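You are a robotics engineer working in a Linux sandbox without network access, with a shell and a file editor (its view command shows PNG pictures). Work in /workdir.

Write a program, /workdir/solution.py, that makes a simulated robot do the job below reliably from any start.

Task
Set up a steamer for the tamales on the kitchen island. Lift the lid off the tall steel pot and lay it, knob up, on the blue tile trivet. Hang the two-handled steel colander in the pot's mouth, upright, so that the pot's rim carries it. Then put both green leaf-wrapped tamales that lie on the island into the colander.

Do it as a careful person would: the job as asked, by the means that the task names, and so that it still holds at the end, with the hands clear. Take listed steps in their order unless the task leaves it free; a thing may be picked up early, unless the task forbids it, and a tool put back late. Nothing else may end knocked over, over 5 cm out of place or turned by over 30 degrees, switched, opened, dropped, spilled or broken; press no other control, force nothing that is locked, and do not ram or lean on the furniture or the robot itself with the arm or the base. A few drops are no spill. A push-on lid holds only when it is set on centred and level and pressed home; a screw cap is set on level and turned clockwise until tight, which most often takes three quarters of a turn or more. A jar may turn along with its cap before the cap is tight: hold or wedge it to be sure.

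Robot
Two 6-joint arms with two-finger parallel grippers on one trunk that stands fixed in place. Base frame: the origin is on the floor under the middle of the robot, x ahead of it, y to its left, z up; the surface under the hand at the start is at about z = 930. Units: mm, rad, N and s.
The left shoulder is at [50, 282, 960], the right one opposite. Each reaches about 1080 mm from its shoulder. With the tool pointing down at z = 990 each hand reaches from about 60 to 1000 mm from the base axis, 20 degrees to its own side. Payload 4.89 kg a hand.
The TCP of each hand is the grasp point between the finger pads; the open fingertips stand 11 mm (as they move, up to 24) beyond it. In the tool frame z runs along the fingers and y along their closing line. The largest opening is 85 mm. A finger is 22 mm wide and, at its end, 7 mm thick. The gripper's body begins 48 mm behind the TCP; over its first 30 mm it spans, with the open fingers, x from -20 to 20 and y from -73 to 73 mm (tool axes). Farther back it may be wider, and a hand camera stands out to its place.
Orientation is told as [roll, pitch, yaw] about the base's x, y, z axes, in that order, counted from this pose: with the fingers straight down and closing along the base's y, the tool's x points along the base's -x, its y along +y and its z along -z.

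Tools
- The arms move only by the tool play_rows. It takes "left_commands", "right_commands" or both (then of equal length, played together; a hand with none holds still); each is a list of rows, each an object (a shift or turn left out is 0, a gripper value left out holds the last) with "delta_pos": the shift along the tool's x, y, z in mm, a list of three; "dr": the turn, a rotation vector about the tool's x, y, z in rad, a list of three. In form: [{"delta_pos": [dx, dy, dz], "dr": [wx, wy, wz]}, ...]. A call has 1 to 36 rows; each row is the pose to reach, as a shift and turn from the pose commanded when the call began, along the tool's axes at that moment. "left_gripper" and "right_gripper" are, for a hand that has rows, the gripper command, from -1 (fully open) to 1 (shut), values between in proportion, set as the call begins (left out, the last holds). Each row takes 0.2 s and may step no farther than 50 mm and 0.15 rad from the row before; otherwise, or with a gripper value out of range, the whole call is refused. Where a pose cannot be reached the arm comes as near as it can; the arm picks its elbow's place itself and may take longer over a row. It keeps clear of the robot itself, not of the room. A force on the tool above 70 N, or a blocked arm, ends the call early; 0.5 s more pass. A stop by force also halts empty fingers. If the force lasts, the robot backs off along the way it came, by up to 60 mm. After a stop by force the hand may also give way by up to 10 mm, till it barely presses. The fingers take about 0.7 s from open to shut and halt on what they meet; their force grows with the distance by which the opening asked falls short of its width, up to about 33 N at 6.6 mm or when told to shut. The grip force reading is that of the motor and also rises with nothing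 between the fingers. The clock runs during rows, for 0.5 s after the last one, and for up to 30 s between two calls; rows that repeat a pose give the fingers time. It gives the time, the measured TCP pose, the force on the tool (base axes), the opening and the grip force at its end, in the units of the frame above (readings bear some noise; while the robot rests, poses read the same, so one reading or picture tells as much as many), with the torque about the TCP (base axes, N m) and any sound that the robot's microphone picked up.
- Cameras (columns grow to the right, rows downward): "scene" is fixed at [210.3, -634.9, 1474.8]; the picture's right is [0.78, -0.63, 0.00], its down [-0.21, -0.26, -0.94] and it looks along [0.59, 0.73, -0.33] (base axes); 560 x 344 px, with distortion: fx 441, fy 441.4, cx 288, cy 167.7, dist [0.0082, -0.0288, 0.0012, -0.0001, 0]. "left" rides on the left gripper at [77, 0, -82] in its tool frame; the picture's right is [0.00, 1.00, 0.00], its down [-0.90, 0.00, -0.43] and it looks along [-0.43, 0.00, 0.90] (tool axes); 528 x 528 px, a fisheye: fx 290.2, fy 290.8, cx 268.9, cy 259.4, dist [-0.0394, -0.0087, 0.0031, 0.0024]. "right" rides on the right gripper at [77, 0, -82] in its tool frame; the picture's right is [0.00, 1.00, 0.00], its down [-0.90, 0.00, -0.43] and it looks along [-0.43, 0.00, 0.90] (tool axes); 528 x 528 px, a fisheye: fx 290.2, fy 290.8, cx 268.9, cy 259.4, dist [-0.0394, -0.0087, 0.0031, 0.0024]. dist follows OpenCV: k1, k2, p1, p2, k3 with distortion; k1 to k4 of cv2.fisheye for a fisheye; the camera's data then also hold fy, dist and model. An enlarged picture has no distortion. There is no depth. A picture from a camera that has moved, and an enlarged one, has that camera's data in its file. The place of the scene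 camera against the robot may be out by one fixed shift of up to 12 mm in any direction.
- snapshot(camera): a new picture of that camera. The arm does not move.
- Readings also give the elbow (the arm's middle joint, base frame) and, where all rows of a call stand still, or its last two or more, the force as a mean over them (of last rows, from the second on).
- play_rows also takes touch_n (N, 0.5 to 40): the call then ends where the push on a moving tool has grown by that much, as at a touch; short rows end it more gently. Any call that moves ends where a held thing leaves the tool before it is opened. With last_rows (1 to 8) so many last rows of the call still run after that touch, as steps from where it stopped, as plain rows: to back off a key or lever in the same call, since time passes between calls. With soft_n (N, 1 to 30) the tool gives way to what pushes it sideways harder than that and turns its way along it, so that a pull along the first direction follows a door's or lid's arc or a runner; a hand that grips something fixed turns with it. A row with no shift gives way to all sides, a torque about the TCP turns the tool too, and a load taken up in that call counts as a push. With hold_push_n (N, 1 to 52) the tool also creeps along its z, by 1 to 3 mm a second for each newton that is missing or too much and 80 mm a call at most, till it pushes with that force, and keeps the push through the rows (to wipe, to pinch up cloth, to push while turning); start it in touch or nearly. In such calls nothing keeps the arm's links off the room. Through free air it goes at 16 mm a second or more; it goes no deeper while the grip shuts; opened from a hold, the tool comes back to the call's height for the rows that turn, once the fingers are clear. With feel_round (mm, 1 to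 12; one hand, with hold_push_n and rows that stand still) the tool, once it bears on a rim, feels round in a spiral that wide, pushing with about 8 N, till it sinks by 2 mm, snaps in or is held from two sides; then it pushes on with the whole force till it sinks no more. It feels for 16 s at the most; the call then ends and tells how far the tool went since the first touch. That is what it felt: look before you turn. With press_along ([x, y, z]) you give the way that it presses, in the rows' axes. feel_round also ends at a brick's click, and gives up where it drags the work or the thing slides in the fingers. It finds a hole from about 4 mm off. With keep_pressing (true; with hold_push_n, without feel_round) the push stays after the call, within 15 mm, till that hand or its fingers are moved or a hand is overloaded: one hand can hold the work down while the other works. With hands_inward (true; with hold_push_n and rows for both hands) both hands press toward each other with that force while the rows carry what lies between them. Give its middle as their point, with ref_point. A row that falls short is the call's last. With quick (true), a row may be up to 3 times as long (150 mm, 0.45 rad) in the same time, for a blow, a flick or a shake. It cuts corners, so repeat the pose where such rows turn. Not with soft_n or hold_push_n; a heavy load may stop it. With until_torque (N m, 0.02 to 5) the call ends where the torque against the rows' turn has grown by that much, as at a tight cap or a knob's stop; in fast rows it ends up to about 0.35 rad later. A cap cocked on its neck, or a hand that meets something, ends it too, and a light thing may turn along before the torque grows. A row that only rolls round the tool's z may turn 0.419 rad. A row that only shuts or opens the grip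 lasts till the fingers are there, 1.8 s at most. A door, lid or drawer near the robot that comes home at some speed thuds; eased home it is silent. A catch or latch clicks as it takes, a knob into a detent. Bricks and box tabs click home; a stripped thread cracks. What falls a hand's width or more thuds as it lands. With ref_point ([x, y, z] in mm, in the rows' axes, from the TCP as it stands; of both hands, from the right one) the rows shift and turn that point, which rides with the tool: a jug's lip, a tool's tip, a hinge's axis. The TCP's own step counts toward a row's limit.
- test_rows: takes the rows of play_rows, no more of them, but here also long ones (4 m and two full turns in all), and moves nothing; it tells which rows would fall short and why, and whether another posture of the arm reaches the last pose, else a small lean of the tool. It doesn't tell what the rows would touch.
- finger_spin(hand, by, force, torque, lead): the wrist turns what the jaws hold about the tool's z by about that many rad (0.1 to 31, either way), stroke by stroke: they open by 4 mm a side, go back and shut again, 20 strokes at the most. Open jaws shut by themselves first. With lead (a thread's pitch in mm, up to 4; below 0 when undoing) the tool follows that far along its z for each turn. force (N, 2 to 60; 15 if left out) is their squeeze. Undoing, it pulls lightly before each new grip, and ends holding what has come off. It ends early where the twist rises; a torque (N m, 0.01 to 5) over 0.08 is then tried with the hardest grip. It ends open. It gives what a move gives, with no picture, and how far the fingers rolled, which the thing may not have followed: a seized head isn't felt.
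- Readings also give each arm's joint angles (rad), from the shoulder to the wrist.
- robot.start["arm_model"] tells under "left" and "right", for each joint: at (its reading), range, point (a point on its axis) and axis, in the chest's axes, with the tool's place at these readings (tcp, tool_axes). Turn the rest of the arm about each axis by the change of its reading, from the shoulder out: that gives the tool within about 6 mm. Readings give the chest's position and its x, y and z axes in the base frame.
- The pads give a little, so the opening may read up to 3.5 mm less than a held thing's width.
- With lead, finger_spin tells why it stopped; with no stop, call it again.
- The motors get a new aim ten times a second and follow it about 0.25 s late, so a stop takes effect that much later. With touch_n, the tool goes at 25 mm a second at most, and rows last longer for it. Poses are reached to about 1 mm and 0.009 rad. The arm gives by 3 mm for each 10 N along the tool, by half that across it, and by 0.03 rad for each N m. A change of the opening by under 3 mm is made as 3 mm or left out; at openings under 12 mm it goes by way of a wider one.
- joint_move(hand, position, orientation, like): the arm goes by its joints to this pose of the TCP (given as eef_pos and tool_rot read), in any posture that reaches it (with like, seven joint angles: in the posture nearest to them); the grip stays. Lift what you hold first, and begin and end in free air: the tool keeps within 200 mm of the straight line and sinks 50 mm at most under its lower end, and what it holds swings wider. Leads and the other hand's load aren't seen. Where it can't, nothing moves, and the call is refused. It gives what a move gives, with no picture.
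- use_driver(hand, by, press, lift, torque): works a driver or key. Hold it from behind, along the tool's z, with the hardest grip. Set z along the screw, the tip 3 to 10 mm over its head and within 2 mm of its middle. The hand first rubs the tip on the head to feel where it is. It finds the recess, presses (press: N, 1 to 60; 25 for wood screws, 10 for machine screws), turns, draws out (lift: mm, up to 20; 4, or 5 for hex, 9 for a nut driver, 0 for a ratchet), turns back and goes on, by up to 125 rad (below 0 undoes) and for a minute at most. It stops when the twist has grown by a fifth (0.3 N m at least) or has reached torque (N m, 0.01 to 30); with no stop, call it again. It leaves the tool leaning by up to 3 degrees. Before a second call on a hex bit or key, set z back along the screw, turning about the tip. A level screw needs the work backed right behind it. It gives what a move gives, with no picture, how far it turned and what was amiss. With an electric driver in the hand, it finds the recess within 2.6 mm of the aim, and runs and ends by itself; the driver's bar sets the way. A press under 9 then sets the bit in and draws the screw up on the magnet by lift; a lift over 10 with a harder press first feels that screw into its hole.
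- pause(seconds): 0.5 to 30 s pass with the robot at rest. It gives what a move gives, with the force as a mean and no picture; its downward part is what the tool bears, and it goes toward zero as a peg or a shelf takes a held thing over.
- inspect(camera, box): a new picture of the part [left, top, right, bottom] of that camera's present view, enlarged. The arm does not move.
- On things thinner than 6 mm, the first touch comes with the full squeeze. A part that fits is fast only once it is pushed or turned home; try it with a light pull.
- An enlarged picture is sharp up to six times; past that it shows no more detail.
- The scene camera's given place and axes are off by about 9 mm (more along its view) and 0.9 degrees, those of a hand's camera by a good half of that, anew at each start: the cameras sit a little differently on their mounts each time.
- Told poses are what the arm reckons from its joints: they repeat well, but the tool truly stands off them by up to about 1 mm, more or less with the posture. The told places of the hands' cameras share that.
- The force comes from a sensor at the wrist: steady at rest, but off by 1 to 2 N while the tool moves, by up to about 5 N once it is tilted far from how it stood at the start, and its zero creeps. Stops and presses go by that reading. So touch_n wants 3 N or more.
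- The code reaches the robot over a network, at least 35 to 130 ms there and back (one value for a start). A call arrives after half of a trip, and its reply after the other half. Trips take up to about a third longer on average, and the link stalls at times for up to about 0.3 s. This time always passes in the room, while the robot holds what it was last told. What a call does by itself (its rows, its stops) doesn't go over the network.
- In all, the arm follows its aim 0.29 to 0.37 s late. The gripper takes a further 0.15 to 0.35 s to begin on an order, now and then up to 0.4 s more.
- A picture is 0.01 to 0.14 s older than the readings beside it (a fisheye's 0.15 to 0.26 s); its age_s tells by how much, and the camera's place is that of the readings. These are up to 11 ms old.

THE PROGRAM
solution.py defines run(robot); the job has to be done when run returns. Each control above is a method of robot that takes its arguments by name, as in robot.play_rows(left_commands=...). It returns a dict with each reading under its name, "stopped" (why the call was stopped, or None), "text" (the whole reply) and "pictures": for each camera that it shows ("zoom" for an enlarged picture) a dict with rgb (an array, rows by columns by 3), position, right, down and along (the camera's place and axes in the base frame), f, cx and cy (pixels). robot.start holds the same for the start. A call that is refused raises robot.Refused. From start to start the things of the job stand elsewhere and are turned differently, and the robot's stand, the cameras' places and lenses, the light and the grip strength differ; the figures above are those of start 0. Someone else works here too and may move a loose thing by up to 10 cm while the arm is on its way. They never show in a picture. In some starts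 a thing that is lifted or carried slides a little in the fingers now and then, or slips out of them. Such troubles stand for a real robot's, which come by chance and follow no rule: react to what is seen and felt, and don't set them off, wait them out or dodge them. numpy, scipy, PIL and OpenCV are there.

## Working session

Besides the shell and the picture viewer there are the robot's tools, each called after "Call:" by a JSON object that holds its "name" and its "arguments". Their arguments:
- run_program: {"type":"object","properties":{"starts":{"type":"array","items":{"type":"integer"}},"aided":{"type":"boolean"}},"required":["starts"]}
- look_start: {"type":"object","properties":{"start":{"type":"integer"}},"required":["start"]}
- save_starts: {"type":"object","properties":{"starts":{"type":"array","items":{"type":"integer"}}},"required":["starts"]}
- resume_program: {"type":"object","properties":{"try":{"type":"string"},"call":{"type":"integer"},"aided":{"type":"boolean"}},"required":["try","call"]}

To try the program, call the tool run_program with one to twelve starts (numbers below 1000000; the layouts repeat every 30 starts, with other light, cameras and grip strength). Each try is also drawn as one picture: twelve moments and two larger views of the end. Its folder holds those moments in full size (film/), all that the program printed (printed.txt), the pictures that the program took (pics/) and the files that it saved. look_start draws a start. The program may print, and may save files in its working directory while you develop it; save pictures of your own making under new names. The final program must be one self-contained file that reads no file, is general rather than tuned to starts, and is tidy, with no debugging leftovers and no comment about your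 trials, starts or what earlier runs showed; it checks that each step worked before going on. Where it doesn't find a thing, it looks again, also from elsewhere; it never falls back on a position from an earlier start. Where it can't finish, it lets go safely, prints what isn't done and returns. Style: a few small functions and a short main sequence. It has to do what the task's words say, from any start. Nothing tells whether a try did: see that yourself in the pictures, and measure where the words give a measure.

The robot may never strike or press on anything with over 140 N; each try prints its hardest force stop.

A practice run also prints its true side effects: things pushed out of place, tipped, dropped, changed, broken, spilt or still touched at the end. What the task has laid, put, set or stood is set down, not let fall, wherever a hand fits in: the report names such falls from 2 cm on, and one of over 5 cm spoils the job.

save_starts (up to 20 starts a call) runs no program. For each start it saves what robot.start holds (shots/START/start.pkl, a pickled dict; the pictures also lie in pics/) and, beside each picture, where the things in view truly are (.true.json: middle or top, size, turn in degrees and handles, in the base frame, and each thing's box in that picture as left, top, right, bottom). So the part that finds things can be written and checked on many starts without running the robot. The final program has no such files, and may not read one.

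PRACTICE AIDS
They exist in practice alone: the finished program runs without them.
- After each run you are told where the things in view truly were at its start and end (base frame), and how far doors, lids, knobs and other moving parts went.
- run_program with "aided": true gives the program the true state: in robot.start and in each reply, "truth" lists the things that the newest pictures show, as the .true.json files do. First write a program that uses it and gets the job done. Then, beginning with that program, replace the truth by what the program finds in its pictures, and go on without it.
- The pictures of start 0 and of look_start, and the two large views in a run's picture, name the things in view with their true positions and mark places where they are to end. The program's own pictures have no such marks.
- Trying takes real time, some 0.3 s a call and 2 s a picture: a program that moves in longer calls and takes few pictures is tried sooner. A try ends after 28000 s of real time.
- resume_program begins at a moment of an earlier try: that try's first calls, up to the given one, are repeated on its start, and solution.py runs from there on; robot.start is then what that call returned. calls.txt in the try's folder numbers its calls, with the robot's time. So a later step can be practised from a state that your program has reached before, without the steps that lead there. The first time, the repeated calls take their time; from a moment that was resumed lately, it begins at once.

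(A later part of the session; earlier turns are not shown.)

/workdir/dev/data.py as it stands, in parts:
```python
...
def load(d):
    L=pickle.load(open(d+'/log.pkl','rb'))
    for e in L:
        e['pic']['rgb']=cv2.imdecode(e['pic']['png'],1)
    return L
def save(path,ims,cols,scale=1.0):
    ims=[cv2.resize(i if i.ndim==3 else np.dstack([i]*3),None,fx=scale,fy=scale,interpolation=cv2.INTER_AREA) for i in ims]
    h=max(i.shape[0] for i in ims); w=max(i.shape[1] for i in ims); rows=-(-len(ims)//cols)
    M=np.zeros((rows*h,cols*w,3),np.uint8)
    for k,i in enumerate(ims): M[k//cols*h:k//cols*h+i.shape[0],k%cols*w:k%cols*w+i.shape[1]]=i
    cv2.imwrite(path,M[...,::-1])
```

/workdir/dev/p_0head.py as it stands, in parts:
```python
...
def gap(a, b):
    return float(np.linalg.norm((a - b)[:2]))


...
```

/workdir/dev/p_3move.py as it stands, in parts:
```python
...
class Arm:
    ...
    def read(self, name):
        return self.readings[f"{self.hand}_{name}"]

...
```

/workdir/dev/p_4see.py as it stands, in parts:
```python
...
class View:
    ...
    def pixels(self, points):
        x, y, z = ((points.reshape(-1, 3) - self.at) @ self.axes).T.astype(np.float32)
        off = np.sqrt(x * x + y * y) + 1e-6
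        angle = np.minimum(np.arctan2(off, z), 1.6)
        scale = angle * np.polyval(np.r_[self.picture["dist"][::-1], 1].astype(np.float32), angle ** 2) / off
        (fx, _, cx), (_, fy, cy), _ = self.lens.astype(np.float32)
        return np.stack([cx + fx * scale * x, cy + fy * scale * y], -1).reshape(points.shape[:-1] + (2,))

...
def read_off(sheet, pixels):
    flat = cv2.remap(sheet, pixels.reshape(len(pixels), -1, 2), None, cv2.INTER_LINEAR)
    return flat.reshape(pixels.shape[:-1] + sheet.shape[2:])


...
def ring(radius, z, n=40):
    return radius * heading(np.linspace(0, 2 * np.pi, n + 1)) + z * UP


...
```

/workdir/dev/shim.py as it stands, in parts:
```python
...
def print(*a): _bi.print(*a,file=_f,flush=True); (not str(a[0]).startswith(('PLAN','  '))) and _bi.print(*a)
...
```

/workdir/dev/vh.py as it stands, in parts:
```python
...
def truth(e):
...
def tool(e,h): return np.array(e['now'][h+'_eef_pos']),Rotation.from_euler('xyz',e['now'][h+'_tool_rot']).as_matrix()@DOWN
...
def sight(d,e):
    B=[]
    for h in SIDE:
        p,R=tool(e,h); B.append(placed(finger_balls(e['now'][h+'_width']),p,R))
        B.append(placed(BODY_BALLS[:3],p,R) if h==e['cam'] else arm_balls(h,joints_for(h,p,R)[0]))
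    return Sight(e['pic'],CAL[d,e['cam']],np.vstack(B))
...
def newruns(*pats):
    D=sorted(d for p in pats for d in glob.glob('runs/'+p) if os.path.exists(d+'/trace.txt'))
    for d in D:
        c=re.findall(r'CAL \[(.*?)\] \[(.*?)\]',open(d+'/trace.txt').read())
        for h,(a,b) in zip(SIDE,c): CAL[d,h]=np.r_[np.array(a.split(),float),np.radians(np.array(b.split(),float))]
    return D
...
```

```bash
cd /workdir && ls runs | tail -50; for s in 38 39 43; do echo == $s; cut -c1-330 runs/019_start$s/trace.txt | head -60; done
```

```text
008_start6
008_start7
008_start8
008_start9
009_start10
009_start11
009_start12
009_start13
009_start14
009_start15
009_start16
009_start17
009_start18
009_start7
010_start10
010_start13
010_start17
010_start18
011_start14
011_start42
011_start45
011_start7
012_start2
012_start45
012_start8
013_start0
013_start12
013_start2
013_start45
013_start5
013_start7
014_start5
015_start5
016_start5
017_start5
018_start2
019_start31
019_start33
019_start34
019_start36
019_start38
019_start39
019_start40
019_start41
019_start43
019_start44
019_start46
019_start47
020_start33
021_start33
== 38
  [6] CAL [-0.2 -5.4  1.6] [-0.01 -0.21 -0.09]
  [12] CAL [-1.   8.2  3.7] [ 0.42 -0.75  0.13]
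  [16] SURVEY True in=0 colander[488, -37, 1055] t0 e[0, 0, 0] 0.58 | lid[886, -4, 1144] t0 e[1, 2, 0] 0.50 | pot[886, -4, 1102] t0 e[1, 2, 0] 0.36 | trivet[697, 317, 938] t0 e[-2, -1, 0] 0.69 | block[532, 283, 950] t0  0.70 | tamal[744, -309, 944] t0 e[-4, 3, 0] 0.50 | tamal[1035, -225, 944] t0 e[-3, 0, 0] 0.28
  [16] PLAN lid right 1.4 [694. 314. 994.]
  [19] CLOSE lid[886, -7, 1144] t0 e[1, -1, 0]
  [23] CLOSE lid[886, -7, 1144] t0 e[1, -1, 0]
  [31] LOAD lid[696, 316, 1035] t0 e[0, 1, 0] -> trivet[697, 317, 938] t0 e[-2, -1, 0]
    [33] stop stopped in row 12 (right hand): the force on the tool changed by as much as was asked; the
  [41] SURVEY True in=0 colander[488, -37, 1057] t1 e[1, 0, 3] 0.58 | lid[697, 316, 990] t1 e[0, 1, 4] 0.69 | pot[887, -6, 1102] t0 e[2, 0, 0] 0.70 | trivet[697, 317, 938] t0 e[-2, -1, 0] 0.01 | block[532, 283, 950] t0  0.70 | tamal[744, -309, 944] t0 e[-4, 3, 0] 0.51 | tamal[1035, -225, 944] t0 e[-3, 0, 0] 0.28
  [41] PLAN colander right 6.5 [ 786.  -42. 1130.]
  [44] CLOSE colander[488, -37, 1057] t1 e[1, 0, 3]
  [48] CLOSE colander[489, -37, 1057] t1 e[2, 0, 3]
  [56] LOAD colander[885, -5, 1262] t0 e[0, -2, 2] -> pot[884, -6, 1102] t0 e[-1, 0, 0]
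    [58] stop stopped in row 23 (right hand): the force on the tool changed by as much as was asked; the
  [66] SURVEY True in=0 colander[885, -7, 1150] t2 e[0, 0, 0] 0.52 | lid[697, 316, 991] t1 e[0, 0, 5] 0.67 | pot[885, -5, 1102] t0 e[0, 1, 0] 0.12 | trivet[697, 317, 938] t0 e[-2, -1, 0] 0.01 | block[532, 283, 950] t0  0.67 | tamal[744, -309, 944] t0 e[-4, 3, 0] 0.50 | tamal[1035, -225, 944] t0 e[-3, 0, 0] 0.28
  [66] PLAN tamal right 5.8 [ 882.   -8. 1085.]
  [69] CLOSE tamal[749, -313, 944] t0 e[1, -1, 0]
  [73] CLOSE tamal[748, -312, 944] t0 e[0, 0, 0]
  [81] LOAD tamal[849, -28, 1189] t10 e[-1, -1, -1] -> colander[886, -6, 1150] t2 e[1, 1, 0]
    [83] stop stopped in row 25 (right hand): the force on the tool changed by as much as was asked; the
  [88] INSIDE True
  [93] SURVEY True in=1 colander[885, -6, 1151] t2 e[0, 0, 1] 0.50 | lid[696, 316, 991] t1 e[0, 0, 5] 0.67 | pot[885, -5, 1102] t0 e[0, 1, 0] 0.09 | trivet[697, 317, 938] t0 e[-2, -1, 0] 0.01 | block[532, 283, 950] t0  0.67 | tamal[1035, -225, 944] t0 e[-3, 0, 0] 0.27
  [93] PLAN tamal left -inf None
  [93] PLAN tamal left -inf None
  [103] SURVEY True in=1 colander[885, -6, 1151] t1 e[0, 1, 1] 0.51 | lid[697, 316, 990] t2 e[0, 0, 5] 0.68 | pot[885, -4, 1102] t0 e[0, 2, 0] 0.10 | trivet[697, 317, 938] t0 e[-2, -1, 0] 0.01 | block[532, 283, 950] t0  0.68 | tamal[1022, -128, 944] t0 e[-8, -4, 0] 0.39
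  [103] PLAN tamal left -inf None
  [103] PLAN tamal left -inf None
  [112] SURVEY True in=1 colander[886, -6, 1150] t1 e[1, -1, 1] 0.52 | lid[696, 316, 991] t2 e[0, 0, 5] 0.67 | pot[886, -6, 1102] t0 e[1, 0, 0] 0.09 | trivet[697, 317, 938] t0 e[-2, -1, 0] 0.01 | block[532, 283, 950] t0  0.68 | tamal[1004, -99, 944] t0 e[-8, -5, 0] 0.30
  [112] PLAN tamal left -inf None
  [112] PLAN tamal left -inf None
no arm reaches the tamal.
  [116] SURVEY True in=1 colander[887, -6, 1150] t1 e[1, 0, 1] 0.52 | lid[697, 316, 990] t1 e[0, 0, 4] 0.66 | pot[886, -6, 1102] t0 e[1, 0, 0] 0.08 | trivet[697, 317, 938] t0 e[-2, -1, 0] 0.01 | block[532, 283, 950] t0  0.69 | tamal[1004, -99, 944] t0 e[-8, -5, 0] 0.29
  [116] PLAN tamal left -inf None
  [116] PLAN tamal left -inf None
no arm reaches the tamal.
  [120] SURVEY True in=1 colander[886, -7, 1151] t1 e[1, -1, 1] 0.53 | lid[696, 316, 991] t1 e[0, 0, 5] 0.67 | pot[886, -6, 1102] t0 e[1, 0, 0] 0.08 | trivet[697, 317, 938] t0 e[-2, -1, 0] 0.01 | block[532, 283, 950] t0  0.61 | tamal[1004, -99, 944] t0 e[-8, -5, 0] 0.31
  [120] PLAN tamal left -inf None
  [120] PLAN tamal left -inf None
no arm reaches the tamal.
  [124] SURVEY True in=1 colander[887, -6, 1150] t1 e[1, -1, 1] 0.51 | lid[696, 316, 991] t1 e[0, 0, 5] 0.67 | pot[886, -6, 1102] t0 e[1, 0, 0] 0.08 | trivet[697, 317, 938] t0 e[-2, -1, 0] 0.01 | block[532, 283, 950] t0  0.66 | tamal[1004, -99, 944] t0 e[-8, -5, 0] 0.30
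  [124] PLAN tamal left -inf None
  [124] PLAN tamal left -inf None
no arm reaches the tamal.
  [128] SURVEY True in=1 colander[887, -6, 1150] t1 e[1, 0, 1] 0.52 | lid[696, 316, 991] t1 e[0, 0, 5] 0.67 | pot[886, -6, 1102] t0 e[1, 0, 0] 0.08 | trivet[697, 317, 938] t0 e[-2, -1, 0] 0.01 | block[532, 283, 950] t0  0.64 | tamal[1004, -99, 944] t0 e[-8, -5, 0] 0.30
  [128] PLAN tamal left -inf None
  [128] PLAN tamal left -inf None
no arm reaches the tamal.
  [132] SURVEY True in=1 colander[886, -7, 1151] t1 e[1, -1, 1] 0.51 | lid[696, 316, 990] t1 e[0, 0, 4] 0.66 | pot[886, -6, 1102] t0 e[1, 0, 0] 0.10 | trivet[697, 317, 938] t0 e[-2, -1, 0] 0.01 | block[532, 283, 950] t0  0.68 | tamal[1004, -99, 944] t0 e[-8, -5, 0] 0.29
  [132] PLAN tamal left -inf None
  [132] PLAN tamal left -inf None
no arm reaches the tamal.
  [136] SURVEY True in=1 colander[886, -7, 1151] t1 e[1, -1, 1] 0.51 | lid[696, 316, 991] t1 e[0, 0, 5] 0.67 | pot[886, -6, 1102] t0 e[1, 0, 0] 0.09 | trivet[697, 317, 938] t0 e[-2, -1, 0] 0.01 | block[532, 283, 950] t0  0.67 | tamal[1004, -99, 944] t0 e[-8, -5, 0] 0.28
  [136] PLAN tamal left -inf None
  [136] PLAN tamal left -inf None
no arm reaches the tamal.
  [140] SURVEY True in=1 colander[886, -7, 1151] t1 e[1, -1, 1] 0.51 | lid[696, 316, 991] t1 e[0, 0, 5] 0.67 | pot[886, -6, 1102] t0 e[1, 0, 0] 0.09 | trivet[697, 317, 938] t0 e[-2, -1, 0] 0.01 | block[532, 283, 950] t0  0.66 | tamal[1004, -99, 944] t0 e[-8, -5, 0] 0.30
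Not done: put a tamal into the colander
  cpu 33
== 39
  [6] CAL [-0.6  2.2 -1. ] [0.25 0.71 0.1 ]
  [12] CAL [ 1.6 -2.2  7.7] [ 0.08  0.01 -0.02]
  [16] SURVEY True in=0 colander[536, 90, 1055] t0 e[0, -3, 0] 0.56 | lid[941, 70, 1144] t0 e[1, -3, 0] 0.59 | pot[941, 70, 1102] t0 e[1, -3, 0] 0.42 | trivet[765, 433, 938] t0 e[-4, -5, 0] 0.64 | block[494, 368, 950] t0  0.56 | tamal[690, -198, 944] t0 e[-2, 1, 0] 0.65 | tamal[868, -197, 944] t0 e[-2, 0, 0] 0.55
  [16] PLAN lid left 7.8 [762. 437. 994.]
  [19] CLOSE lid[939, 71, 1144] t0 e[-1, -2, 0]
  [23] CLOSE lid[939, 71, 1144] t0 e[-1, -2, 0]
  [31] LOAD lid[762, 432, 1037] t0 e[0, -1, 7] -> trivet[765, 433, 938] t0 e[-4, -5, 0]
    [33] stop stopped in row 11 (left hand): the force on the tool changed by as much as was asked; the 
  [41] SURVEY True in=0 colander[536, 89, 1054] t1 e[-1, -3, 0] 0.57 | lid[765, 433, 987] t0 e[0, -1, 1] 0.56 | pot[938, 70, 1102] t0 e[-2, -3, 0] 0.74 | trivet[765, 433, 938] t0 e[-4, -5, 0] 0.00 | block[494, 368, 950] t0  0.55 | tamal[690, -198, 944] t0 e[-2, 1, 0] 0.65 | tamal[868, -197, 944] t0 e[-2, 0, 0] 0.51
  [41] PLAN colander left 4.8 [ 831.   70. 1130.]
  [44] CLOSE colander[534, 91, 1054] t1 e[-3, -1, 0]
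  [48] CLOSE colander[534, 91, 1054] t1 e[-3, -1, 0]
  [56] LOAD colander[912, 71, 1259] t8 e[-1, 1, 1] -> pot[938, 69, 1102] t0 e[-2, -4, 0]
    [58] stop stopped in row 21 (left hand): the force on the tool changed by as much as was asked; the 
  [66] SURVEY True in=0 colander[938, 70, 1149] t4 e[-1, -3, -1] 0.53 | lid[766, 430, 988] t1 e[1, -4, 2] 0.54 | pot[936, 68, 1102] t0 e[-3, -5, 0] 0.24 | trivet[765, 433, 938] t0 e[-4, -5, 0] 0.00 | block[494, 368, 950] t0  0.63 | tamal[690, -198, 944] t0 e[-2, 1, 0] 0.65 | tamal[868, -197, 944] t0 e[-2, 0, 0] 0.54
  [66] PLAN tamal left -2.1 [ 934.   69. 1086.]
  [70] CLOSE tamal[690, -200, 944] t0 e[-2, -1, 0]
  [74] CLOSE tamal[691, -201, 944] t0 e[-1, -2, 0]
  [82] LOAD tamal[883, 69, 1178] t1 e[-1, -1, -8] -> colander[938, 70, 1149] t4 e[-1, -3, -1]
    [84] stop stopped in row 26 (left hand): the force on the tool changed by as much as was asked; the 
  [89] INSIDE True
  [95] SURVEY True in=1 colander[939, 69, 1149] t4 e[-1, -4, -1] 0.52 | lid[766, 431, 987] t1 e[1, -3, 1] 0.54 | pot[936, 68, 1102] t0 e[-3, -5, 0] 0.19 | trivet[765, 433, 938] t0 e[-4, -5, 0] 0.00 | block[494, 368, 950] t0  0.62 | tamal[868, -197, 944] t0 e[-2, 0, 0] 0.53
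  [95] PLAN tamal left -4.9 [ 934.   71. 1113.]
  [95] PLAN tamal right 11.3 [598.   2. 952.]
  [99] CLOSE tamal[870, -196, 944] t0 e[0, 1, 0]
  [103] CLOSE tamal[870, -196, 944] t0 e[0, 1, 0]
    [107] stop stopped in row 18 (right hand): the held thing left the tool; the commanded pose is now th
The right arm did not get there: stopped in row 18 (right hand): the held thing left the tool; the commanded pose is now the measured one.
  [116] SURVEY True in=1 colander[938, 69, 1150] t4 e[-2, -4, -1] 0.50 | lid[764, 433, 984] t1 e[0, -1, -2] 0.55 | pot[935, 68, 1102] t0 e[-4, -5, 0] 0.18 | trivet[765, 433, 938] t0 e[-4, -5, 0] -0.00 | block[494, 368, 950] t0  0.61 | tamal[618, -15, 944] t0 e[-1, 0, 0] 0.68
  [116] PLAN tamal left 4.2 [ 934.   71. 1114.]
  [119] CLOSE tamal[617, -14, 944] t0 e[-2, 1, 0]
  [123] CLOSE tamal[618, -17, 944] t0 e[-1, -2, 0]
    [127] stop stopped in row 11 (left hand): the held thing left the tool; the commanded pose is now the
The left arm did not get there: stopped in row 11 (left hand): the held thing left the tool; the commanded pose is now the measured one.
  [132] INSIDE False
  [137] SURVEY True in=1 colander[940, 71, 1148] t4 e[1, -1, -2] 0.50 | lid[766, 432, 985] t0 e[1, -2, -1] 0.58 | pot[938, 70, 1102] t0 e[-1, -3, 0] 0.22 | trivet[765, 433, 938] t0 e[-4, -5, 0] 0.00 | block[494, 368, 950] t0  0.62 | tamal[591, 9, 944] t0 e[2, 0, 0] 0.65
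  [137] PLAN tamal left 4.6 [ 936.   72. 1111.]
  [140] CLOSE tamal[586, 11, 944] t0 e[-3, 2, 0]
  [144] CLOSE tamal[588, 8, 944] t0 e[-1, -1, 0]
  [152] LOAD tamal[910, 85, 1180] t13 e[0, -4, -3] -> colander[939, 70, 1148] t4 e[0, -2, -2]
    [154] stop stopped in row 20 (left hand): the force on the tool changed by as much as was asked; the 
  [159] INSIDE False
  [164] SURVEY False in=1 colander[939, 70, 1149] t4 e[-1, -2, -2] 0.51 | lid[766, 431, 985] t1 e[1, -3, -1] 0.58 | pot[936, 69, 1102] t0 e[-3, -4, 0] 0.26 | trivet[765, 433, 938] t0 e[-4, -5, 0] -0.00 | block[494, 368, 950] t0  0.61
  [168] SURVEY False in=1 colander[941, 70, 1149] t4 e[1, -3, -2] 0.51 | lid[767, 431, 985] t1 e[2, -2, -1] 0.55 | pot[938, 69, 1102] t0 e[-1, -4, 0] 0.19 | trivet[765, 433, 938] t0 e[-4, -5, 0] 0.00 | block[494, 368, 950] t0  0.51
  [172] SURVEY False in=1 colander[940, 71, 1149] t4 e[0, -2, -2] 0.52 | lid[766, 431, 985] t1 e[1, -2, -1] 0.55 | pot[937, 69, 1102] t0 e[-2, -4, 0] 0.27 | trivet[765, 433, 938] t0 e[-4, -5, 0] 0.01 | block[494, 368, 950] t0  0.51
no free way for the right arm.
  [176] SURVEY False in=1 colander[940, 71, 1148] t4 e[-1, -2, -2] 0.50 | lid[766, 431, 986] t1 e[1, -2, 0] 0.55 | pot[937, 70, 1102] t0 e[-2, -3, 0] 0.24 | trivet[765, 433, 938] t0 e[-4, -5, 0] -0.00 | block[494, 368, 950] t0  0.62
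  [180] SURVEY False in=1 colander[941, 71, 1149] t4 e[1, -2, -1] 0.50 | lid[767, 432, 986] t1 e[1, -2, 0] 0.50 | pot[938, 69, 1102] t0 e[-1, -4, 0] 0.19 | trivet[765, 433, 938] t0 e[-4, -5, 0] -0.00 | block[494, 368, 950] t0  0.52
  [184] SURVEY False in=1 colander[939, 71, 1149] t4 e[-1, -1, -1] 0.53 | lid[765, 431, 987] t1 e[0, -3, 1] 0.52 | pot[936, 70, 1102] t0 e[-3, -3, 0] 0.24 | trivet[765, 433, 938] t0 e[-4, -5, 0] 0.01 | block[494, 368, 950] t0  0.52
no free way for the right arm.
  [188] SURVEY False in=1 colander[939, 71, 1150] t5 e[-2, -3, 0] 0.50 | lid[766, 430, 987] t1 e[0, -3, 1] 0.59 | pot[935, 69, 1102] t0 e[-4, -4, 0] 0.28 | trivet[765, 433, 938] t0 e[-4, -5, 0] 0.00 | block[494, 368, 950] t0  0.61
  [192] SURVEY False in=1 colander[940, 71, 1149] t4 e[0, -3, -1] 0.50 | lid[766, 431, 986] t1 e[1, -3, 0] 0.54 | pot[937, 69, 1102] t0 e[-2, -4, 0] 0.22 | trivet[765, 433, 938] t0 e[-4, -5, 0] 0.00 | block[494, 368, 950] t0  0.52
  [196] SURVEY False in=1 colander[939, 71, 1150] t4 e[-1, -2, -1] 0.52 | lid[766, 431, 986] t1 e[1, -3, 0] 0.55 | pot[936, 69, 1102] t0 e[-3, -4, 0] 0.26 | trivet[765, 433, 938] t0 e[-4, -5, 0] 0.01 | block[494, 368, 950] t0  0.52
no free way for the right arm.
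  [200] SURVEY False in=1 colander[941, 71, 1148] t4 e[1, -2, -2] 0.51 | lid[765, 432, 986] t0 e[0, -2, 0] 0.55 | pot[938, 69, 1102] t0 e[-1, -4, 0] 0.17 | trivet[765, 433, 938] t0 e[-4, -5, 0] 0.00 | block[494, 368, 950] t0  0.61
  [204] SURVEY False in=1 colander[941, 72, 1149] t4 e[1, -2, -2] 0.51 | lid[766, 432, 986] t0 e[1, -2, 0] 0.53 | pot[938, 70, 1102] t0 e[-1, -3, 0] 0.15 | trivet[765, 433, 938] t0 e[-4, -5, 0] 0.00 | block[494, 368, 950] t0  0.52
  [208] SURVEY False in=1 colander[941, 72, 1149] t4 e[1, -2, -2] 0.53 | lid[765, 432, 986] t0 e[0, -2, 0] 0.54 | pot[938, 70, 1102] t0 e[-1, -3, 0] 0.21 | trivet[765, 433, 938] t0 e[-4, -5, 0] 0.01 | block[494, 368, 950] t0  0.52
no free way for the right arm.
  [212] SURVEY False in=1 colander[940, 72, 1149] t4 e[0, -1, -1] 0.50 | lid[766, 431, 985] t1 e[1, -2, -1] 0.53 | pot[937, 70, 1102] t0 e[-2, -3, 0] 0.22 | trivet[765, 433, 938] t0 e[-4, -5, 0] -0.00 | block[494, 368, 950] t0  0.62
  [216] SURVEY False in=1 colander[941, 71, 1149] t4 e[1, -2, -2] 0.51 | lid[766, 432, 985] t1 e[1, -2, -1] 0.51 | pot[938, 69, 1102] t0 e[-1, -4, 0] 0.17 | trivet[765, 433, 938] t0 e[-4, -5, 0] -0.00 | block[494, 368, 950] t0  0.52
== 43
  [6] CAL [ 2.2  4.3 11.7] [-0.41  0.   -0.56]
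  [12] CAL [ 0.4  5.4 -5.7] [-0.14 -0.06  0.12]
  [16] SURVEY True in=0 colander[511, 208, 1055] t0 e[-2, -1, 0] 0.55 | lid[853, 157, 1144] t0 e[3, -1, 0] 0.46 | pot[853, 157, 1102] t0 e[3, -1, 0] 0.36 | trivet[835, 445, 938] t0 e[-2, 0, 0] 0.62 | block[532, 480, 950] t0  0.40 | tamal[549, -160, 944] t0 e[-3, -5, 0] 0.63 | tamal[736, -181, 944] t0 e[-4, 7, 0] 0.55
  [16] PLAN lid left 9.0 [833. 441. 994.]
  [20] CLOSE lid[850, 158, 1144] t0 e[0, 0, 0]
  [24] CLOSE lid[850, 157, 1144] t0 e[0, -1, 0]
  [32] LOAD lid[835, 446, 1034] t0 e[-1, -1, 0] -> trivet[835, 445, 938] t0 e[-2, 0, 0]
    [34] stop stopped in row 11 (left hand): the force on the tool changed by as much as was asked; the 
  [43] SURVEY True in=0 colander[511, 208, 1057] t1 e[-2, 0, 2] 0.58 | lid[832, 443, 990] t2 e[-3, -2, 4] 0.47 | pot[849, 160, 1102] t0 e[-1, 2, 0] 0.66 | trivet[835, 445, 938] t0 e[-2, 0, 0] 0.00 | block[532, 480, 950] t0  0.36 | tamal[549, -160, 944] t0 e[-3, -5, 0] 0.62 | tamal[736, -181, 944] t0 e[-4, 7, 0] 0.54
  [43] PLAN colander left 6.8 [ 744.  142. 1130.]
  [46] CLOSE colander[513, 208, 1057] t1 e[0, 1, 2]
  [50] CLOSE colander[513, 208, 1057] t1 e[0, 1, 2]
  [58] LOAD colander[850, 157, 1260] t1 e[-2, 2, -1] -> pot[850, 161, 1102] t0 e[0, 3, 0]
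    [60] stop stopped in row 24 (left hand): the force on the tool changed by as much as was asked; the 
  [68] SURVEY True in=0 colander[853, 158, 1148] t1 e[3, 0, -1] 0.50 | lid[831, 443, 991] t2 e[-3, -2, 5] 0.47 | pot[853, 158, 1102] t0 e[3, 0, 0] 0.11 | trivet[835, 445, 938] t0 e[-2, 0, 0] 0.01 | block[532, 480, 950] t0  0.60 | tamal[549, -160, 944] t0 e[-3, -5, 0] 0.62 | tamal[736, -181, 944] t0 e[-4, 7, 0] 0.52
  [68] PLAN tamal left 11.1 [ 850.  158. 1085.]
  [72] CLOSE tamal[551, -156, 944] t0 e[-1, -1, 0]
  [76] CLOSE tamal[550, -155, 944] t0 e[-2, 0, 0]
  [84] LOAD tamal[854, 158, 1186] t0 e[-2, 0, 0] -> colander[852, 157, 1148] t1 e[3, -1, -1]
    [86] stop stopped in row 24 (left hand): the force on the tool changed by as much as was asked; the 
  [91] INSIDE True
  [97] SURVEY True in=1 colander[850, 159, 1153] t1 e[-1, 0, 4] 0.45 | lid[831, 443, 991] t2 e[-3, -2, 5] 0.44 | pot[849, 159, 1102] t0 e[-1, 1, 0] 0.11 | trivet[835, 445, 938] t0 e[-2, 0, 0] 0.02 | block[532, 480, 950] t0  0.60 | tamal[736, -181, 944] t0 e[-4, 7, 0] 0.54
  [97] PLAN tamal left 11.4 [ 848.  157. 1115.]
  [101] CLOSE tamal[738, -188, 944] t0 e[-2, 0, 0]
  [105] CLOSE tamal[738, -187, 944] t0 e[-2, 1, 0]
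  [113] LOAD tamal[850, 158, 1191] t0 e[-2, -2, 0] -> colander[850, 157, 1153] t1 e[-1, -1, 4]
    [115] stop stopped in row 18 (left hand): the force on the tool changed by as much as was asked; the 
  [120] INSIDE False
  [126] SURVEY False in=1 colander[851, 159, 1153] t1 e[-1, 1, 3] 0.44 | lid[831, 443, 992] t1 e[-3, -2, 6] 0.48 | pot[849, 159, 1102] t0 e[-1, 1, 0] 0.13 | trivet[835, 445, 938] t0 e[-2, 0, 0] 0.01 | block[532, 480, 950] t0  0.61
  [130] SURVEY False in=1 colander[849, 158, 1154] t1 e[-2, 0, 4] 0.46 | lid[832, 443, 989] t2 e[-3, -2, 3] 0.38 | pot[848, 158, 1102] t0 e[-2, 0, 0] 0.19 | trivet[835, 445, 938] t0 e[-2, 0, 0] 0.01 | block[532, 480, 950] t0  0.52
  [134] SURVEY False in=1 colander[849, 158, 1154] t1 e[-2, 0, 4] 0.51 | lid[832, 443, 991] t2 e[-3, -3, 5] 0.43 | pot[848, 158, 1102] t0 e[-2, 0, 0] 0.21 | trivet[835, 445, 938] t0 e[-2, 0, 0] 0.03 | block[532, 480, 950] t0  0.49
no free way for the right arm.
  [138] SURVEY False in=1 colander[849, 157, 1154] t2 e[-3, -1, 4] 0.47 | lid[832, 444, 990] t1 e[-2, -1, 4] 0.49 | pot[848, 157, 1102] t0 e[-2, -1, 0] 0.11 | trivet[835, 445, 938] t0 e[-2, 0, 0] 0.01 | block[532, 480, 950] t0  0.61
  [142] SURVEY False in=1 colander[849, 158, 1154] t1 e[-3, 0, 4] 0.47 | lid[832, 443, 990] t2 e[-3, -3, 4] 0.39 | pot[848, 158, 1102] t0 e[-2, 0, 0] 0.16 | trivet[835, 445, 938] t0 e[-2, 0, 0] 0.01 | block[532, 480, 950] t0  0.50
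  [146] SURVEY False in=1 colander[849, 158, 1154] t1 e[-2, 0, 4] 0.52 | lid[833, 444, 989] t1 e[-2, -2, 3] 0.45 | pot[848, 158, 1102] t0 e[-2, 0, 0] 0.17 | trivet[835, 445, 938] t0 e[-2, 0, 0] 0.02 | block[532, 480, 950] t0  0.46
no free way for the right arm.
  [150] SURVEY False in=1 colander[851, 159, 1152] t1 e[0, 1, 3] 0.47 | lid[833, 445, 991] t1 e[-2, -1, 5] 0.49 | pot[850, 159, 1102] t0 e[0, 1, 0] 0.12 | trivet[835, 445, 938] t0 e[-2, 0, 0] 0.02 | block[532, 480, 950] t0  0.62
  [154] SURVEY False in=1 colander[850, 160, 1152] t1 e[-1, 2, 3] 0.47 | lid[833, 444, 990] t2 e[-2, -1, 4] 0.38 | pot[849, 160, 1102] t0 e[-1, 2, 0] 0.20 | trivet[835, 445, 938] t0 e[-2, 0, 0] 0.01 | block[532, 480, 950] t0  0.52
  [158] SURVEY False in=1 colander[849, 158, 1153] t1 e[-2, 0, 4] 0.52 | lid[832, 444, 991] t2 e[-2, -2, 5] 0.45 | pot[848, 158, 1102] t0 e[-2, 0, 0] 0.20 | trivet[835, 445, 938] t0 e[-2, 0, 0] 0.02 | block[532, 480, 950] t0  0.49
no free way for the right arm.
  [162] SURVEY False in=1 colander[850, 159, 1153] t1 e[-1, 1, 3] 0.45 | lid[831, 445, 993] t1 e[-3, -1, 7] 0.44 | pot[849, 159, 1102] t0 e[-1, 1, 0] 0.10 | trivet[835, 445, 938] t0 e[-2, 0, 0] 0.01 | block[532, 480, 950] t0  0.60
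  [166] SURVEY False in=1 colander[850, 159, 1152] t1 e[-1, 1, 3] 0.47 | lid[831, 445, 993] t1 e[-3, -1, 7] 0.34 | pot[849, 159, 1102] t0 e[-1, 1, 0] 0.19 | trivet[835, 445, 938] t0 e[-2, 0, 0] 0.01 | block[532, 480, 950] t0  0.50
  [170] SURVEY False in=1 colander[849, 158, 1154] t1 e[-2, 0, 4] 0.52 | lid[832, 445, 992] t1 e[-3, -1, 6] 0.41 | pot[848, 158, 1102] t0 e[-2, 0, 0] 0.20 | trivet[835, 445, 938] t0 e[-2, 0, 0] 0.02 | block[532, 480, 950] t0  0.47
no free way for the right arm.
  [174] SURVEY False in=1 colander[850, 158, 1153] t2 e[-1, 0, 3] 0.47 | lid[833, 445, 992] t1 e[-2, -1, 6] 0.49 | pot[849, 158, 1102] t0 e[-1, 0, 0] 0.15 | trivet[835, 445, 938] t0 e[-2, 0, 0] 0.01 | block[532, 480, 950] t0  0.61
  [178] SURVEY False in=1 colander[850, 158, 1153] t1 e[-1, 0, 3] 0.47 | lid[833, 444, 991] t1 e[-2, -2, 5] 0.38 | pot[849, 158, 1102] t0 e[-1, 0, 0] 0.18 | trivet[835, 445, 938] t0 e[-2, 0, 0] 0.01 | block[532, 480, 950] t0  0.50
  [182] SURVEY False in=1 colander[849, 158, 1154] t1 e[-2, 0, 4] 0.52 | lid[833, 444, 991] t1 e[-2, -2, 5] 0.45 | pot[848, 158, 1102] t0 e[-2, 0, 0] 0.20 | trivet[835, 445, 938] t0 e[-2, 0, 0] 0.02 | block[532, 480, 950] t0  0.47
no free way for the right arm.
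  [186] SURVEY False in=1 colander[850, 159, 1153] t1 e[-1, 1, 3] 0.47 | lid[831, 443, 993] t1 e[-3, -2, 7] 0.45 | pot[850, 159, 1102] t0 e[0, 1, 0] 0.17 | trivet[835, 445, 938] t0 e[-2, 0, 0] 0.02 | block[532, 480, 950] t0  0.60
  [190] SURVEY False in=1 colander[850, 159, 1153] t1 e[-1, 1, 3] 0.47 | lid[831, 443, 992] t1 e[-3, -3, 6] 0.36 | pot[849, 159, 1102] t0 e[-1, 1, 0] 0.24 | trivet[835, 445, 938] t0 e[-2, 0, 0] 0.01 | block[532, 480, 950] t0  0.51
  [194] SURVEY False in=1 colander[850, 158, 1153] t1 e[-1, 0, 4] 0.52 | lid[831, 443, 992] t1 e[-3, -3, 6] 0.41 | pot[849, 158, 1102] t0 e[-1, 0, 0] 0.24 | trivet[835, 445, 938] t0 e[-2, 0, 0] 0.03 | block[532, 480, 950] t0  0.48
no free way for the right arm.
  [198] SURVEY False in=1 colander[852, 159, 1152] t1 e[0, 2, 3] 0.45 | lid[832, 444, 992] t1 e[-3, -2, 6] 0.42 | pot[851, 160, 1102] t0 e[1, 2, 0] 0.14 | trivet[835, 445, 938] t0 e[-2, 0, 0] 0.01 | block[532, 480, 950] t0  0.61
  [202] SURVEY False in=1 colander[850, 159, 1152] t1 e[-1, 1, 3] 0.46 | lid[833, 443, 989] t2 e[-2, -3, 3] 0.34 | pot[849, 159, 1102] t0 e[-1, 1, 0] 0.20 | trivet[835, 445, 938] t0 e[-2, 0, 0] 0.01 | block[532, 480, 950] t0  0.50
  [206] SURVEY False in=1 colander[849, 158, 1153] t2 e[-2, -1, 4] 0.51 | lid[833, 443, 990] t1 e[-2, -2, 4] 0.41 | pot[848, 158, 1102] t0 e[-2, 0, 0] 0.21 | trivet[835, 445, 938] t0 e[-2, 0, 0] 0.02 | block[532, 480, 950] t0  0.46
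no free way for the right arm.
  [210] SURVEY False in=1 colander[848, 158, 1154] t2 e[-4, 0, 4] 0.46 | lid[832, 443, 992] t1 e[-3, -3, 6] 0.50 | pot[846, 158, 1102] t0 e[-4, 0, 0] 0.17 | trivet[835, 445, 938] t0 e[-2, 0, 0] 0.01 | block[532, 480, 950] t0  0.61
  [214] SURVEY False in=1 colander[850, 159, 1153] t1 e[0, 1, 3] 0.47 | lid[832, 443, 991] t1 e[-3, -3, 5] 0.39 | pot[850, 159, 1102] t0 e[0, 1, 0] 0.22 | trivet[835, 445, 938] t0 e[-2, 0, 0] 0.01 | block[532, 480, 950] t0  0.51
  [218] SURVEY False in=1 colander[849, 158, 1153] t1 e[-2, -1, 4] 0.51 | lid[832, 443, 991] t1 e[-3, -3, 5] 0.44 | pot[848, 158, 1102] t0 e[-2, 0, 0] 0.22 | trivet[835, 445, 938] t0 e[-2, 0, 0] 0.02 | block[532, 480, 950] t0  0.47
no free way for the right arm.
```

```bash
cd /workdir && cat dev/data.py dev/vh.py dev/grips.py dev/griptest.py; cat dev/events.py
```

```text
import pickle,glob,cv2,numpy as np
def load(d):
    L=pickle.load(open(d+'/log.pkl','rb'))
    for e in L:
        e['pic']['rgb']=cv2.imdecode(e['pic']['png'],1)
    return L
def save(path,ims,cols,scale=1.0):
    ims=[cv2.resize(i if i.ndim==3 else np.dstack([i]*3),None,fx=scale,fy=scale,interpolation=cv2.INTER_AREA) for i in ims]
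    h=max(i.shape[0] for i in ims); w=max(i.shape[1] for i in ims); rows=-(-len(ims)//cols)
    M=np.zeros((rows*h,cols*w,3),np.uint8)
    for k,i in enumerate(ims): M[k//cols*h:k//cols*h+i.shape[0],k%cols*w:k%cols*w+i.shape[1]]=i
    cv2.imwrite(path,M[...,::-1])
import sys,time,os; sys.path.insert(0,'dev')
from data import *
DEBUG={}
exec(''.join(open('dev/'+f).read() for f in ['p_0head.py','p_1arm.py','p_2plan.py','p_4see.py']))
np.set_printoptions(precision=2,suppress=True,linewidth=200)
RUNS=sorted(glob.glob('runs/008_start*')+glob.glob('runs/009_start1?')+glob.glob('runs/011_start4?'))
def truth(e):
    W={};n=0
    for t in e['truth']:
        k={'stock pot':('pot',86),'stock pot lid':('lid',21),'colander':('colander',62.5),'tile trivet':('trivet',4),'leaf-wrapped tamal':('tamal',0),'block of cheese':('block',0)}.get(t['name'])
        if not k: continue
        name=k[0]
        if name=='tamal': name+=str(n); n+=1
        W[name]=Thing(k[0],np.array(t['centre'],float)+k[1]*UP,euler('Z',np.radians(t.get('yaw',0))))
    return W
def tool(e,h): return np.array(e['now'][h+'_eef_pos']),Rotation.from_euler('xyz',e['now'][h+'_tool_rot']).as_matrix()@DOWN
CAL=pickle.load(open('dev/cal.pkl','rb'))
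def sight(d,e):
    B=[]
    for h in SIDE:
        p,R=tool(e,h); B.append(placed(finger_balls(e['now'][h+'_width']),p,R))
        B.append(placed(BODY_BALLS[:3],p,R) if h==e['cam'] else arm_balls(h,joints_for(h,p,R)[0]))
    return Sight(e['pic'],CAL[d,e['cam']],np.vstack(B))
import re
def newruns(*pats):
    D=sorted(d for p in pats for d in glob.glob('runs/'+p) if os.path.exists(d+'/trace.txt'))
    for d in D:
        c=re.findall(r'CAL \[(.*?)\] \[(.*?)\]',open(d+'/trace.txt').read())
        for h,(a,b) in zip(SIDE,c): CAL[d,h]=np.r_[np.array(a.split(),float),np.radians(np.array(b.split(),float))]
    return D
def draw(s,things,im=None):
    im=s.picture['rgb'].copy() if im is None else im
    for t,c in things:
        for u,v in s.pixels(t.at+LOOKS[t.kind][1].mean(1)@t.axes.T): cv2.circle(im,(round(u),round(v)),1,c,-1)
    return im
import pickle,sys,numpy as np
for d in sys.argv[1:]:
    C=pickle.load(open(d+'/calls.pkl','rb')); print('==',d)
    for h in ('left','right'):
        out=None
        for c in C:
            g=c['kw'].get(h+'_gripper'); a=None if g is None else (1-g)*42.5
            if a is not None and abs(a-63.5)<.1: out=[f'{h[0]}{c["n"]}']
            if out is not None and c['fresh']:
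                if a is not None and a>70: print('  ',' '.join(out)); out=None; continue
                w,f=c['now'][h+'_width'],c['now'][h+'_finger_force']
                out.append((f'<{a:.0f}>' if a is not None else '')+f'{w:.1f}/{f:.0f}')
def run(robot):
    h=HAND
    def call(op,n):
        rows=[{"delta_pos":[0,0,0]} for k in range(n)]
        kw={} if op is None else {h+'_gripper':1-2*op/85}
        t0=robot.pause(seconds=.5)['clock']
        r=robot.play_rows(**{h+'_commands':rows},**kw); r2=robot.pause(seconds=.5)
        return f"<{op}> {r['clock']-t0:.1f}s {r[h+'_width']}/{r[h+'_finger_force']:.0f}"+(' STOP' if r['stopped'] else '')+f" {r2[h+'_width']}/{r2[h+'_finger_force']:.0f}"
    for seq in SEQ:
        print(" ".join(call(op,4) for op in seq),end=" || "); call(85,1)
import pickle,sys,numpy as np
from scipy.spatial.transform import Rotation as Ro
from scipy.optimize import linear_sum_assignment as lsa
for d in sys.argv[1:]:
    print('==',d)
    C=pickle.load(open(d+'/calls.pkl','rb')); last={}
    for c in C:
        extra={k:v for k,v in c['now'].items() if not k.startswith(('left','right','chest','clock','stopped'))}
        if c['fresh'] and (extra or (c['stopped'] and 'as much as was asked' not in c['stopped'])): print(' ',c['n'],c['now']['clock'],(c['stopped'] or '')[:70],extra)
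        if not c['truth']: continue
        for name in set(t['name'] for t in c['truth']):
            T=[t for t in c['truth'] if t['name']==name]; old=last.setdefault(name,[])
            P=[np.array(t['centre']) for t in T]
            pairs=list(zip(*lsa([[np.linalg.norm(p-o['c'])**.5 for o in old] for p in P]))) if old else []
            for i,t in enumerate(T):
                rel={h:(P[i]-c['now'][h+'_eef_pos'])@(Ro.from_euler('xyz',c['now'][h+'_tool_rot']).as_matrix()@np.diag([-1,1,-1])) for h in ('left','right')}
                h=min(rel,key=lambda h:np.linalg.norm(rel[h])); held=c['now'][h+'_finger_force']>1.5 and np.linalg.norm(rel[h])<140
                new=dict(c=P[i],rel=rel[h],held=held,tilt=t.get('tilt',0))
                j=dict(pairs).get(i)
                if j is None: old.append(new); continue
                o=old[j]; dc=np.linalg.norm(o['c']-P[i])
                if not c['fresh'] and dc<4: continue
                if held and o['held']:
                    dr=np.linalg.norm(o['rel']-rel[h])
                    if dr>5 and dc>4 and abs(dr-dc)>1: print(f"  {c['n']} {c['now']['clock']} in hand {name[-8:]} {np.round(rel[h]-o['rel'])} tilt {o['tilt']}->{new['tilt']} z {P[i][2]}")
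                elif dc>6: print(f"  {c['n']} {c['now']['clock']} MOVED {name[-8:]} {o['c'].astype(int)}->{P[i].astype(int)} tilt {new['tilt']} near {np.linalg.norm(rel[h]):.0f} washeld {o['held']}")
                old[j]=new
```

```bash
cd /workdir && cat > /tmp/ins.py <<'E'
exec(open('dev/vh.py').read())
ims=[]
for d in newruns('019*','013*'):
    for e in load(d):
        if e['tag']!='inside': continue
        s=sight(d,e); T=truth(e)
        if 'colander' not in T: print(d,e['n'],'no colander'); continue
        bowl=T['colander'].at
        g=read_off(s.maps['green'],s.pixels(bowl+ring(25,-55)[None])).mean()
        p,R=tool(e,e['cam'])
        nin=[ (t.at-bowl).round() for k,t in T.items() if t.kind=='tamal' and gap(t.at,bowl)<100]
        print(d,e['n'],round(g,2),round(gap(p,bowl)),nin)
        if g<0.45 and nin:
            im=e['pic']['rgb'].copy()
            for u,v in s.pixels(bowl+ring(25,-55)): cv2.circle(im,(round(u),round(v)),1,(255,0,0),-1)
            cv2.putText(im,f"{d[-8:]} {e['n']} {g:.2f}",(5,20),0,.6,(255,255,0),2)
            ims+= [im,(s.maps['green']*255).astype(np.uint8)]
save('/tmp/a.png',ims[:12],4,.7)
E
python3 /tmp/ins.py
```

```text
runs/013_start0 92 0.83 37 [array([  3.,   0., -72.])]
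runs/013_start0 159 0.59 39 [array([  3.,  -1., -72.]), array([ -6.,  -2., -44.])]
runs/013_start12 75 0.0 520 []
runs/013_start12 107 0.86 54 [array([  5.,  -4., -70.])]
runs/013_start12 140 0.94 54 [array([ -3.,   3., -48.]), array([ 10.,  -6., -74.])]
runs/013_start2 105 0.68 38 [array([  0.,  -5., -70.])]
runs/013_start2 134 0.77 40 [array([  0.,  -5., -70.]), array([  4.,   5., -44.])]
runs/013_start45 103 0.0 435 []
runs/013_start45 163 0.98 57 [array([ -3.,   0., -70.])]
runs/013_start45 194 0.89 53 [array([  5.,  -1., -44.]), array([ -3.,   0., -70.])]
runs/013_start5 92 0.91 33 [array([ -2.,  -3., -70.])]
runs/013_start5 125 0.97 33 [array([ -2.,  -2., -70.]), array([  2.,  -3., -42.])]
runs/013_start7 93 0.81 37 [array([ -1.,  -4., -70.])]
runs/013_start7 153 0.73 34 [array([ -1.,  -6., -70.]), array([  1.,  -2., -42.])]
runs/019_start31 117 0.81 28 [array([  6.,  -9., -72.])]
runs/019_start31 170 0.87 37 [array([  6.,  -8., -72.]), array([  1.,  -4., -44.])]
runs/019_start33 85 0.0 346 []
runs/019_start33 144 0.64 32 [array([  2.,  -2., -72.])]
runs/019_start33 174 0.75 51 [array([ -2.,  -1., -44.]), array([  2.,  -2., -72.])]
runs/019_start34 90 0.94 37 [array([  3.,   0., -70.])]
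runs/019_start34 136 0.83 313 [array([  3.,   0., -70.])]
runs/019_start34 163 0.95 38 [array([  3.,  -1., -70.]), array([ -1.,  -5., -42.])]
runs/019_start36 88 0.96 50 [array([ -2.,  -2., -70.])]
runs/019_start36 115 0.98 51 [array([ -2.,  -2., -70.]), array([ -8.,  -4., -42.])]
runs/019_start38 88 0.93 36 [array([  2.,  -1., -70.])]
runs/019_start39 89 0.88 38 [array([  0.,   0., -70.])]
runs/019_start39 132 0.95 326 [array([  0.,   0., -70.])]
runs/019_start39 159 0.18 44 [array([  2.,  -1., -72.]), array([  1.,   4., -44.])]
runs/019_start40 89 0.85 43 [array([  2.,  -1., -70.])]
runs/019_start40 143 0.92 40 [array([  2.,  -1., -70.]), array([ -1.,   2., -42.])]
runs/019_start41 76 0.0 510 []
runs/019_start41 103 0.98 39 [array([  0.,  -4., -70.])]
runs/019_start41 130 0.98 42 [array([ -2.,  -3., -42.]), array([  0.,  -4., -70.])]
runs/019_start43 91 0.37 32 [array([  3.,  -2., -70.])]
runs/019_start43 120 0.2 33 [array([  3.,  -1., -70.]), array([  2.,   1., -42.])]
runs/019_start44 89 0.71 41 [array([  1.,  -1., -70.])]
runs/019_start44 127 1.0 91 [array([  1.,  -1., -70.])]
runs/019_start44 156 1.0 77 [array([  1.,  -1., -70.])]
runs/019_start44 207 0.0 332 [array([  1.,  -1., -70.])]
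runs/019_start44 228 0.0 285 [array([  1.,  -1., -70.])]
runs/019_start44 249 0.0 330 [array([  1.,  -1., -70.])]
runs/019_start44 270 0.0 281 [array([  1.,  -1., -70.])]
runs/019_start44 291 0.0 319 [array([  1.,  -1., -70.])]
runs/019_start44 312 0.0 279 [array([  1.,  -1., -70.])]
runs/019_start44 333 0.0 335 [array([  1.,  -1., -70.])]
runs/019_start46 90 0.43 33 [array([  1.,  -1., -70.])]
runs/019_start46 117 0.71 49 [array([  1.,  -1., -70.]), array([ -1.,  -2., -42.])]
runs/019_start47 91 0.94 38 [array([  1.,   3., -70.])]
runs/019_start47 119 0.97 36 [array([  1.,   3., -70.]), array([  5.,   3., -42.])]
```

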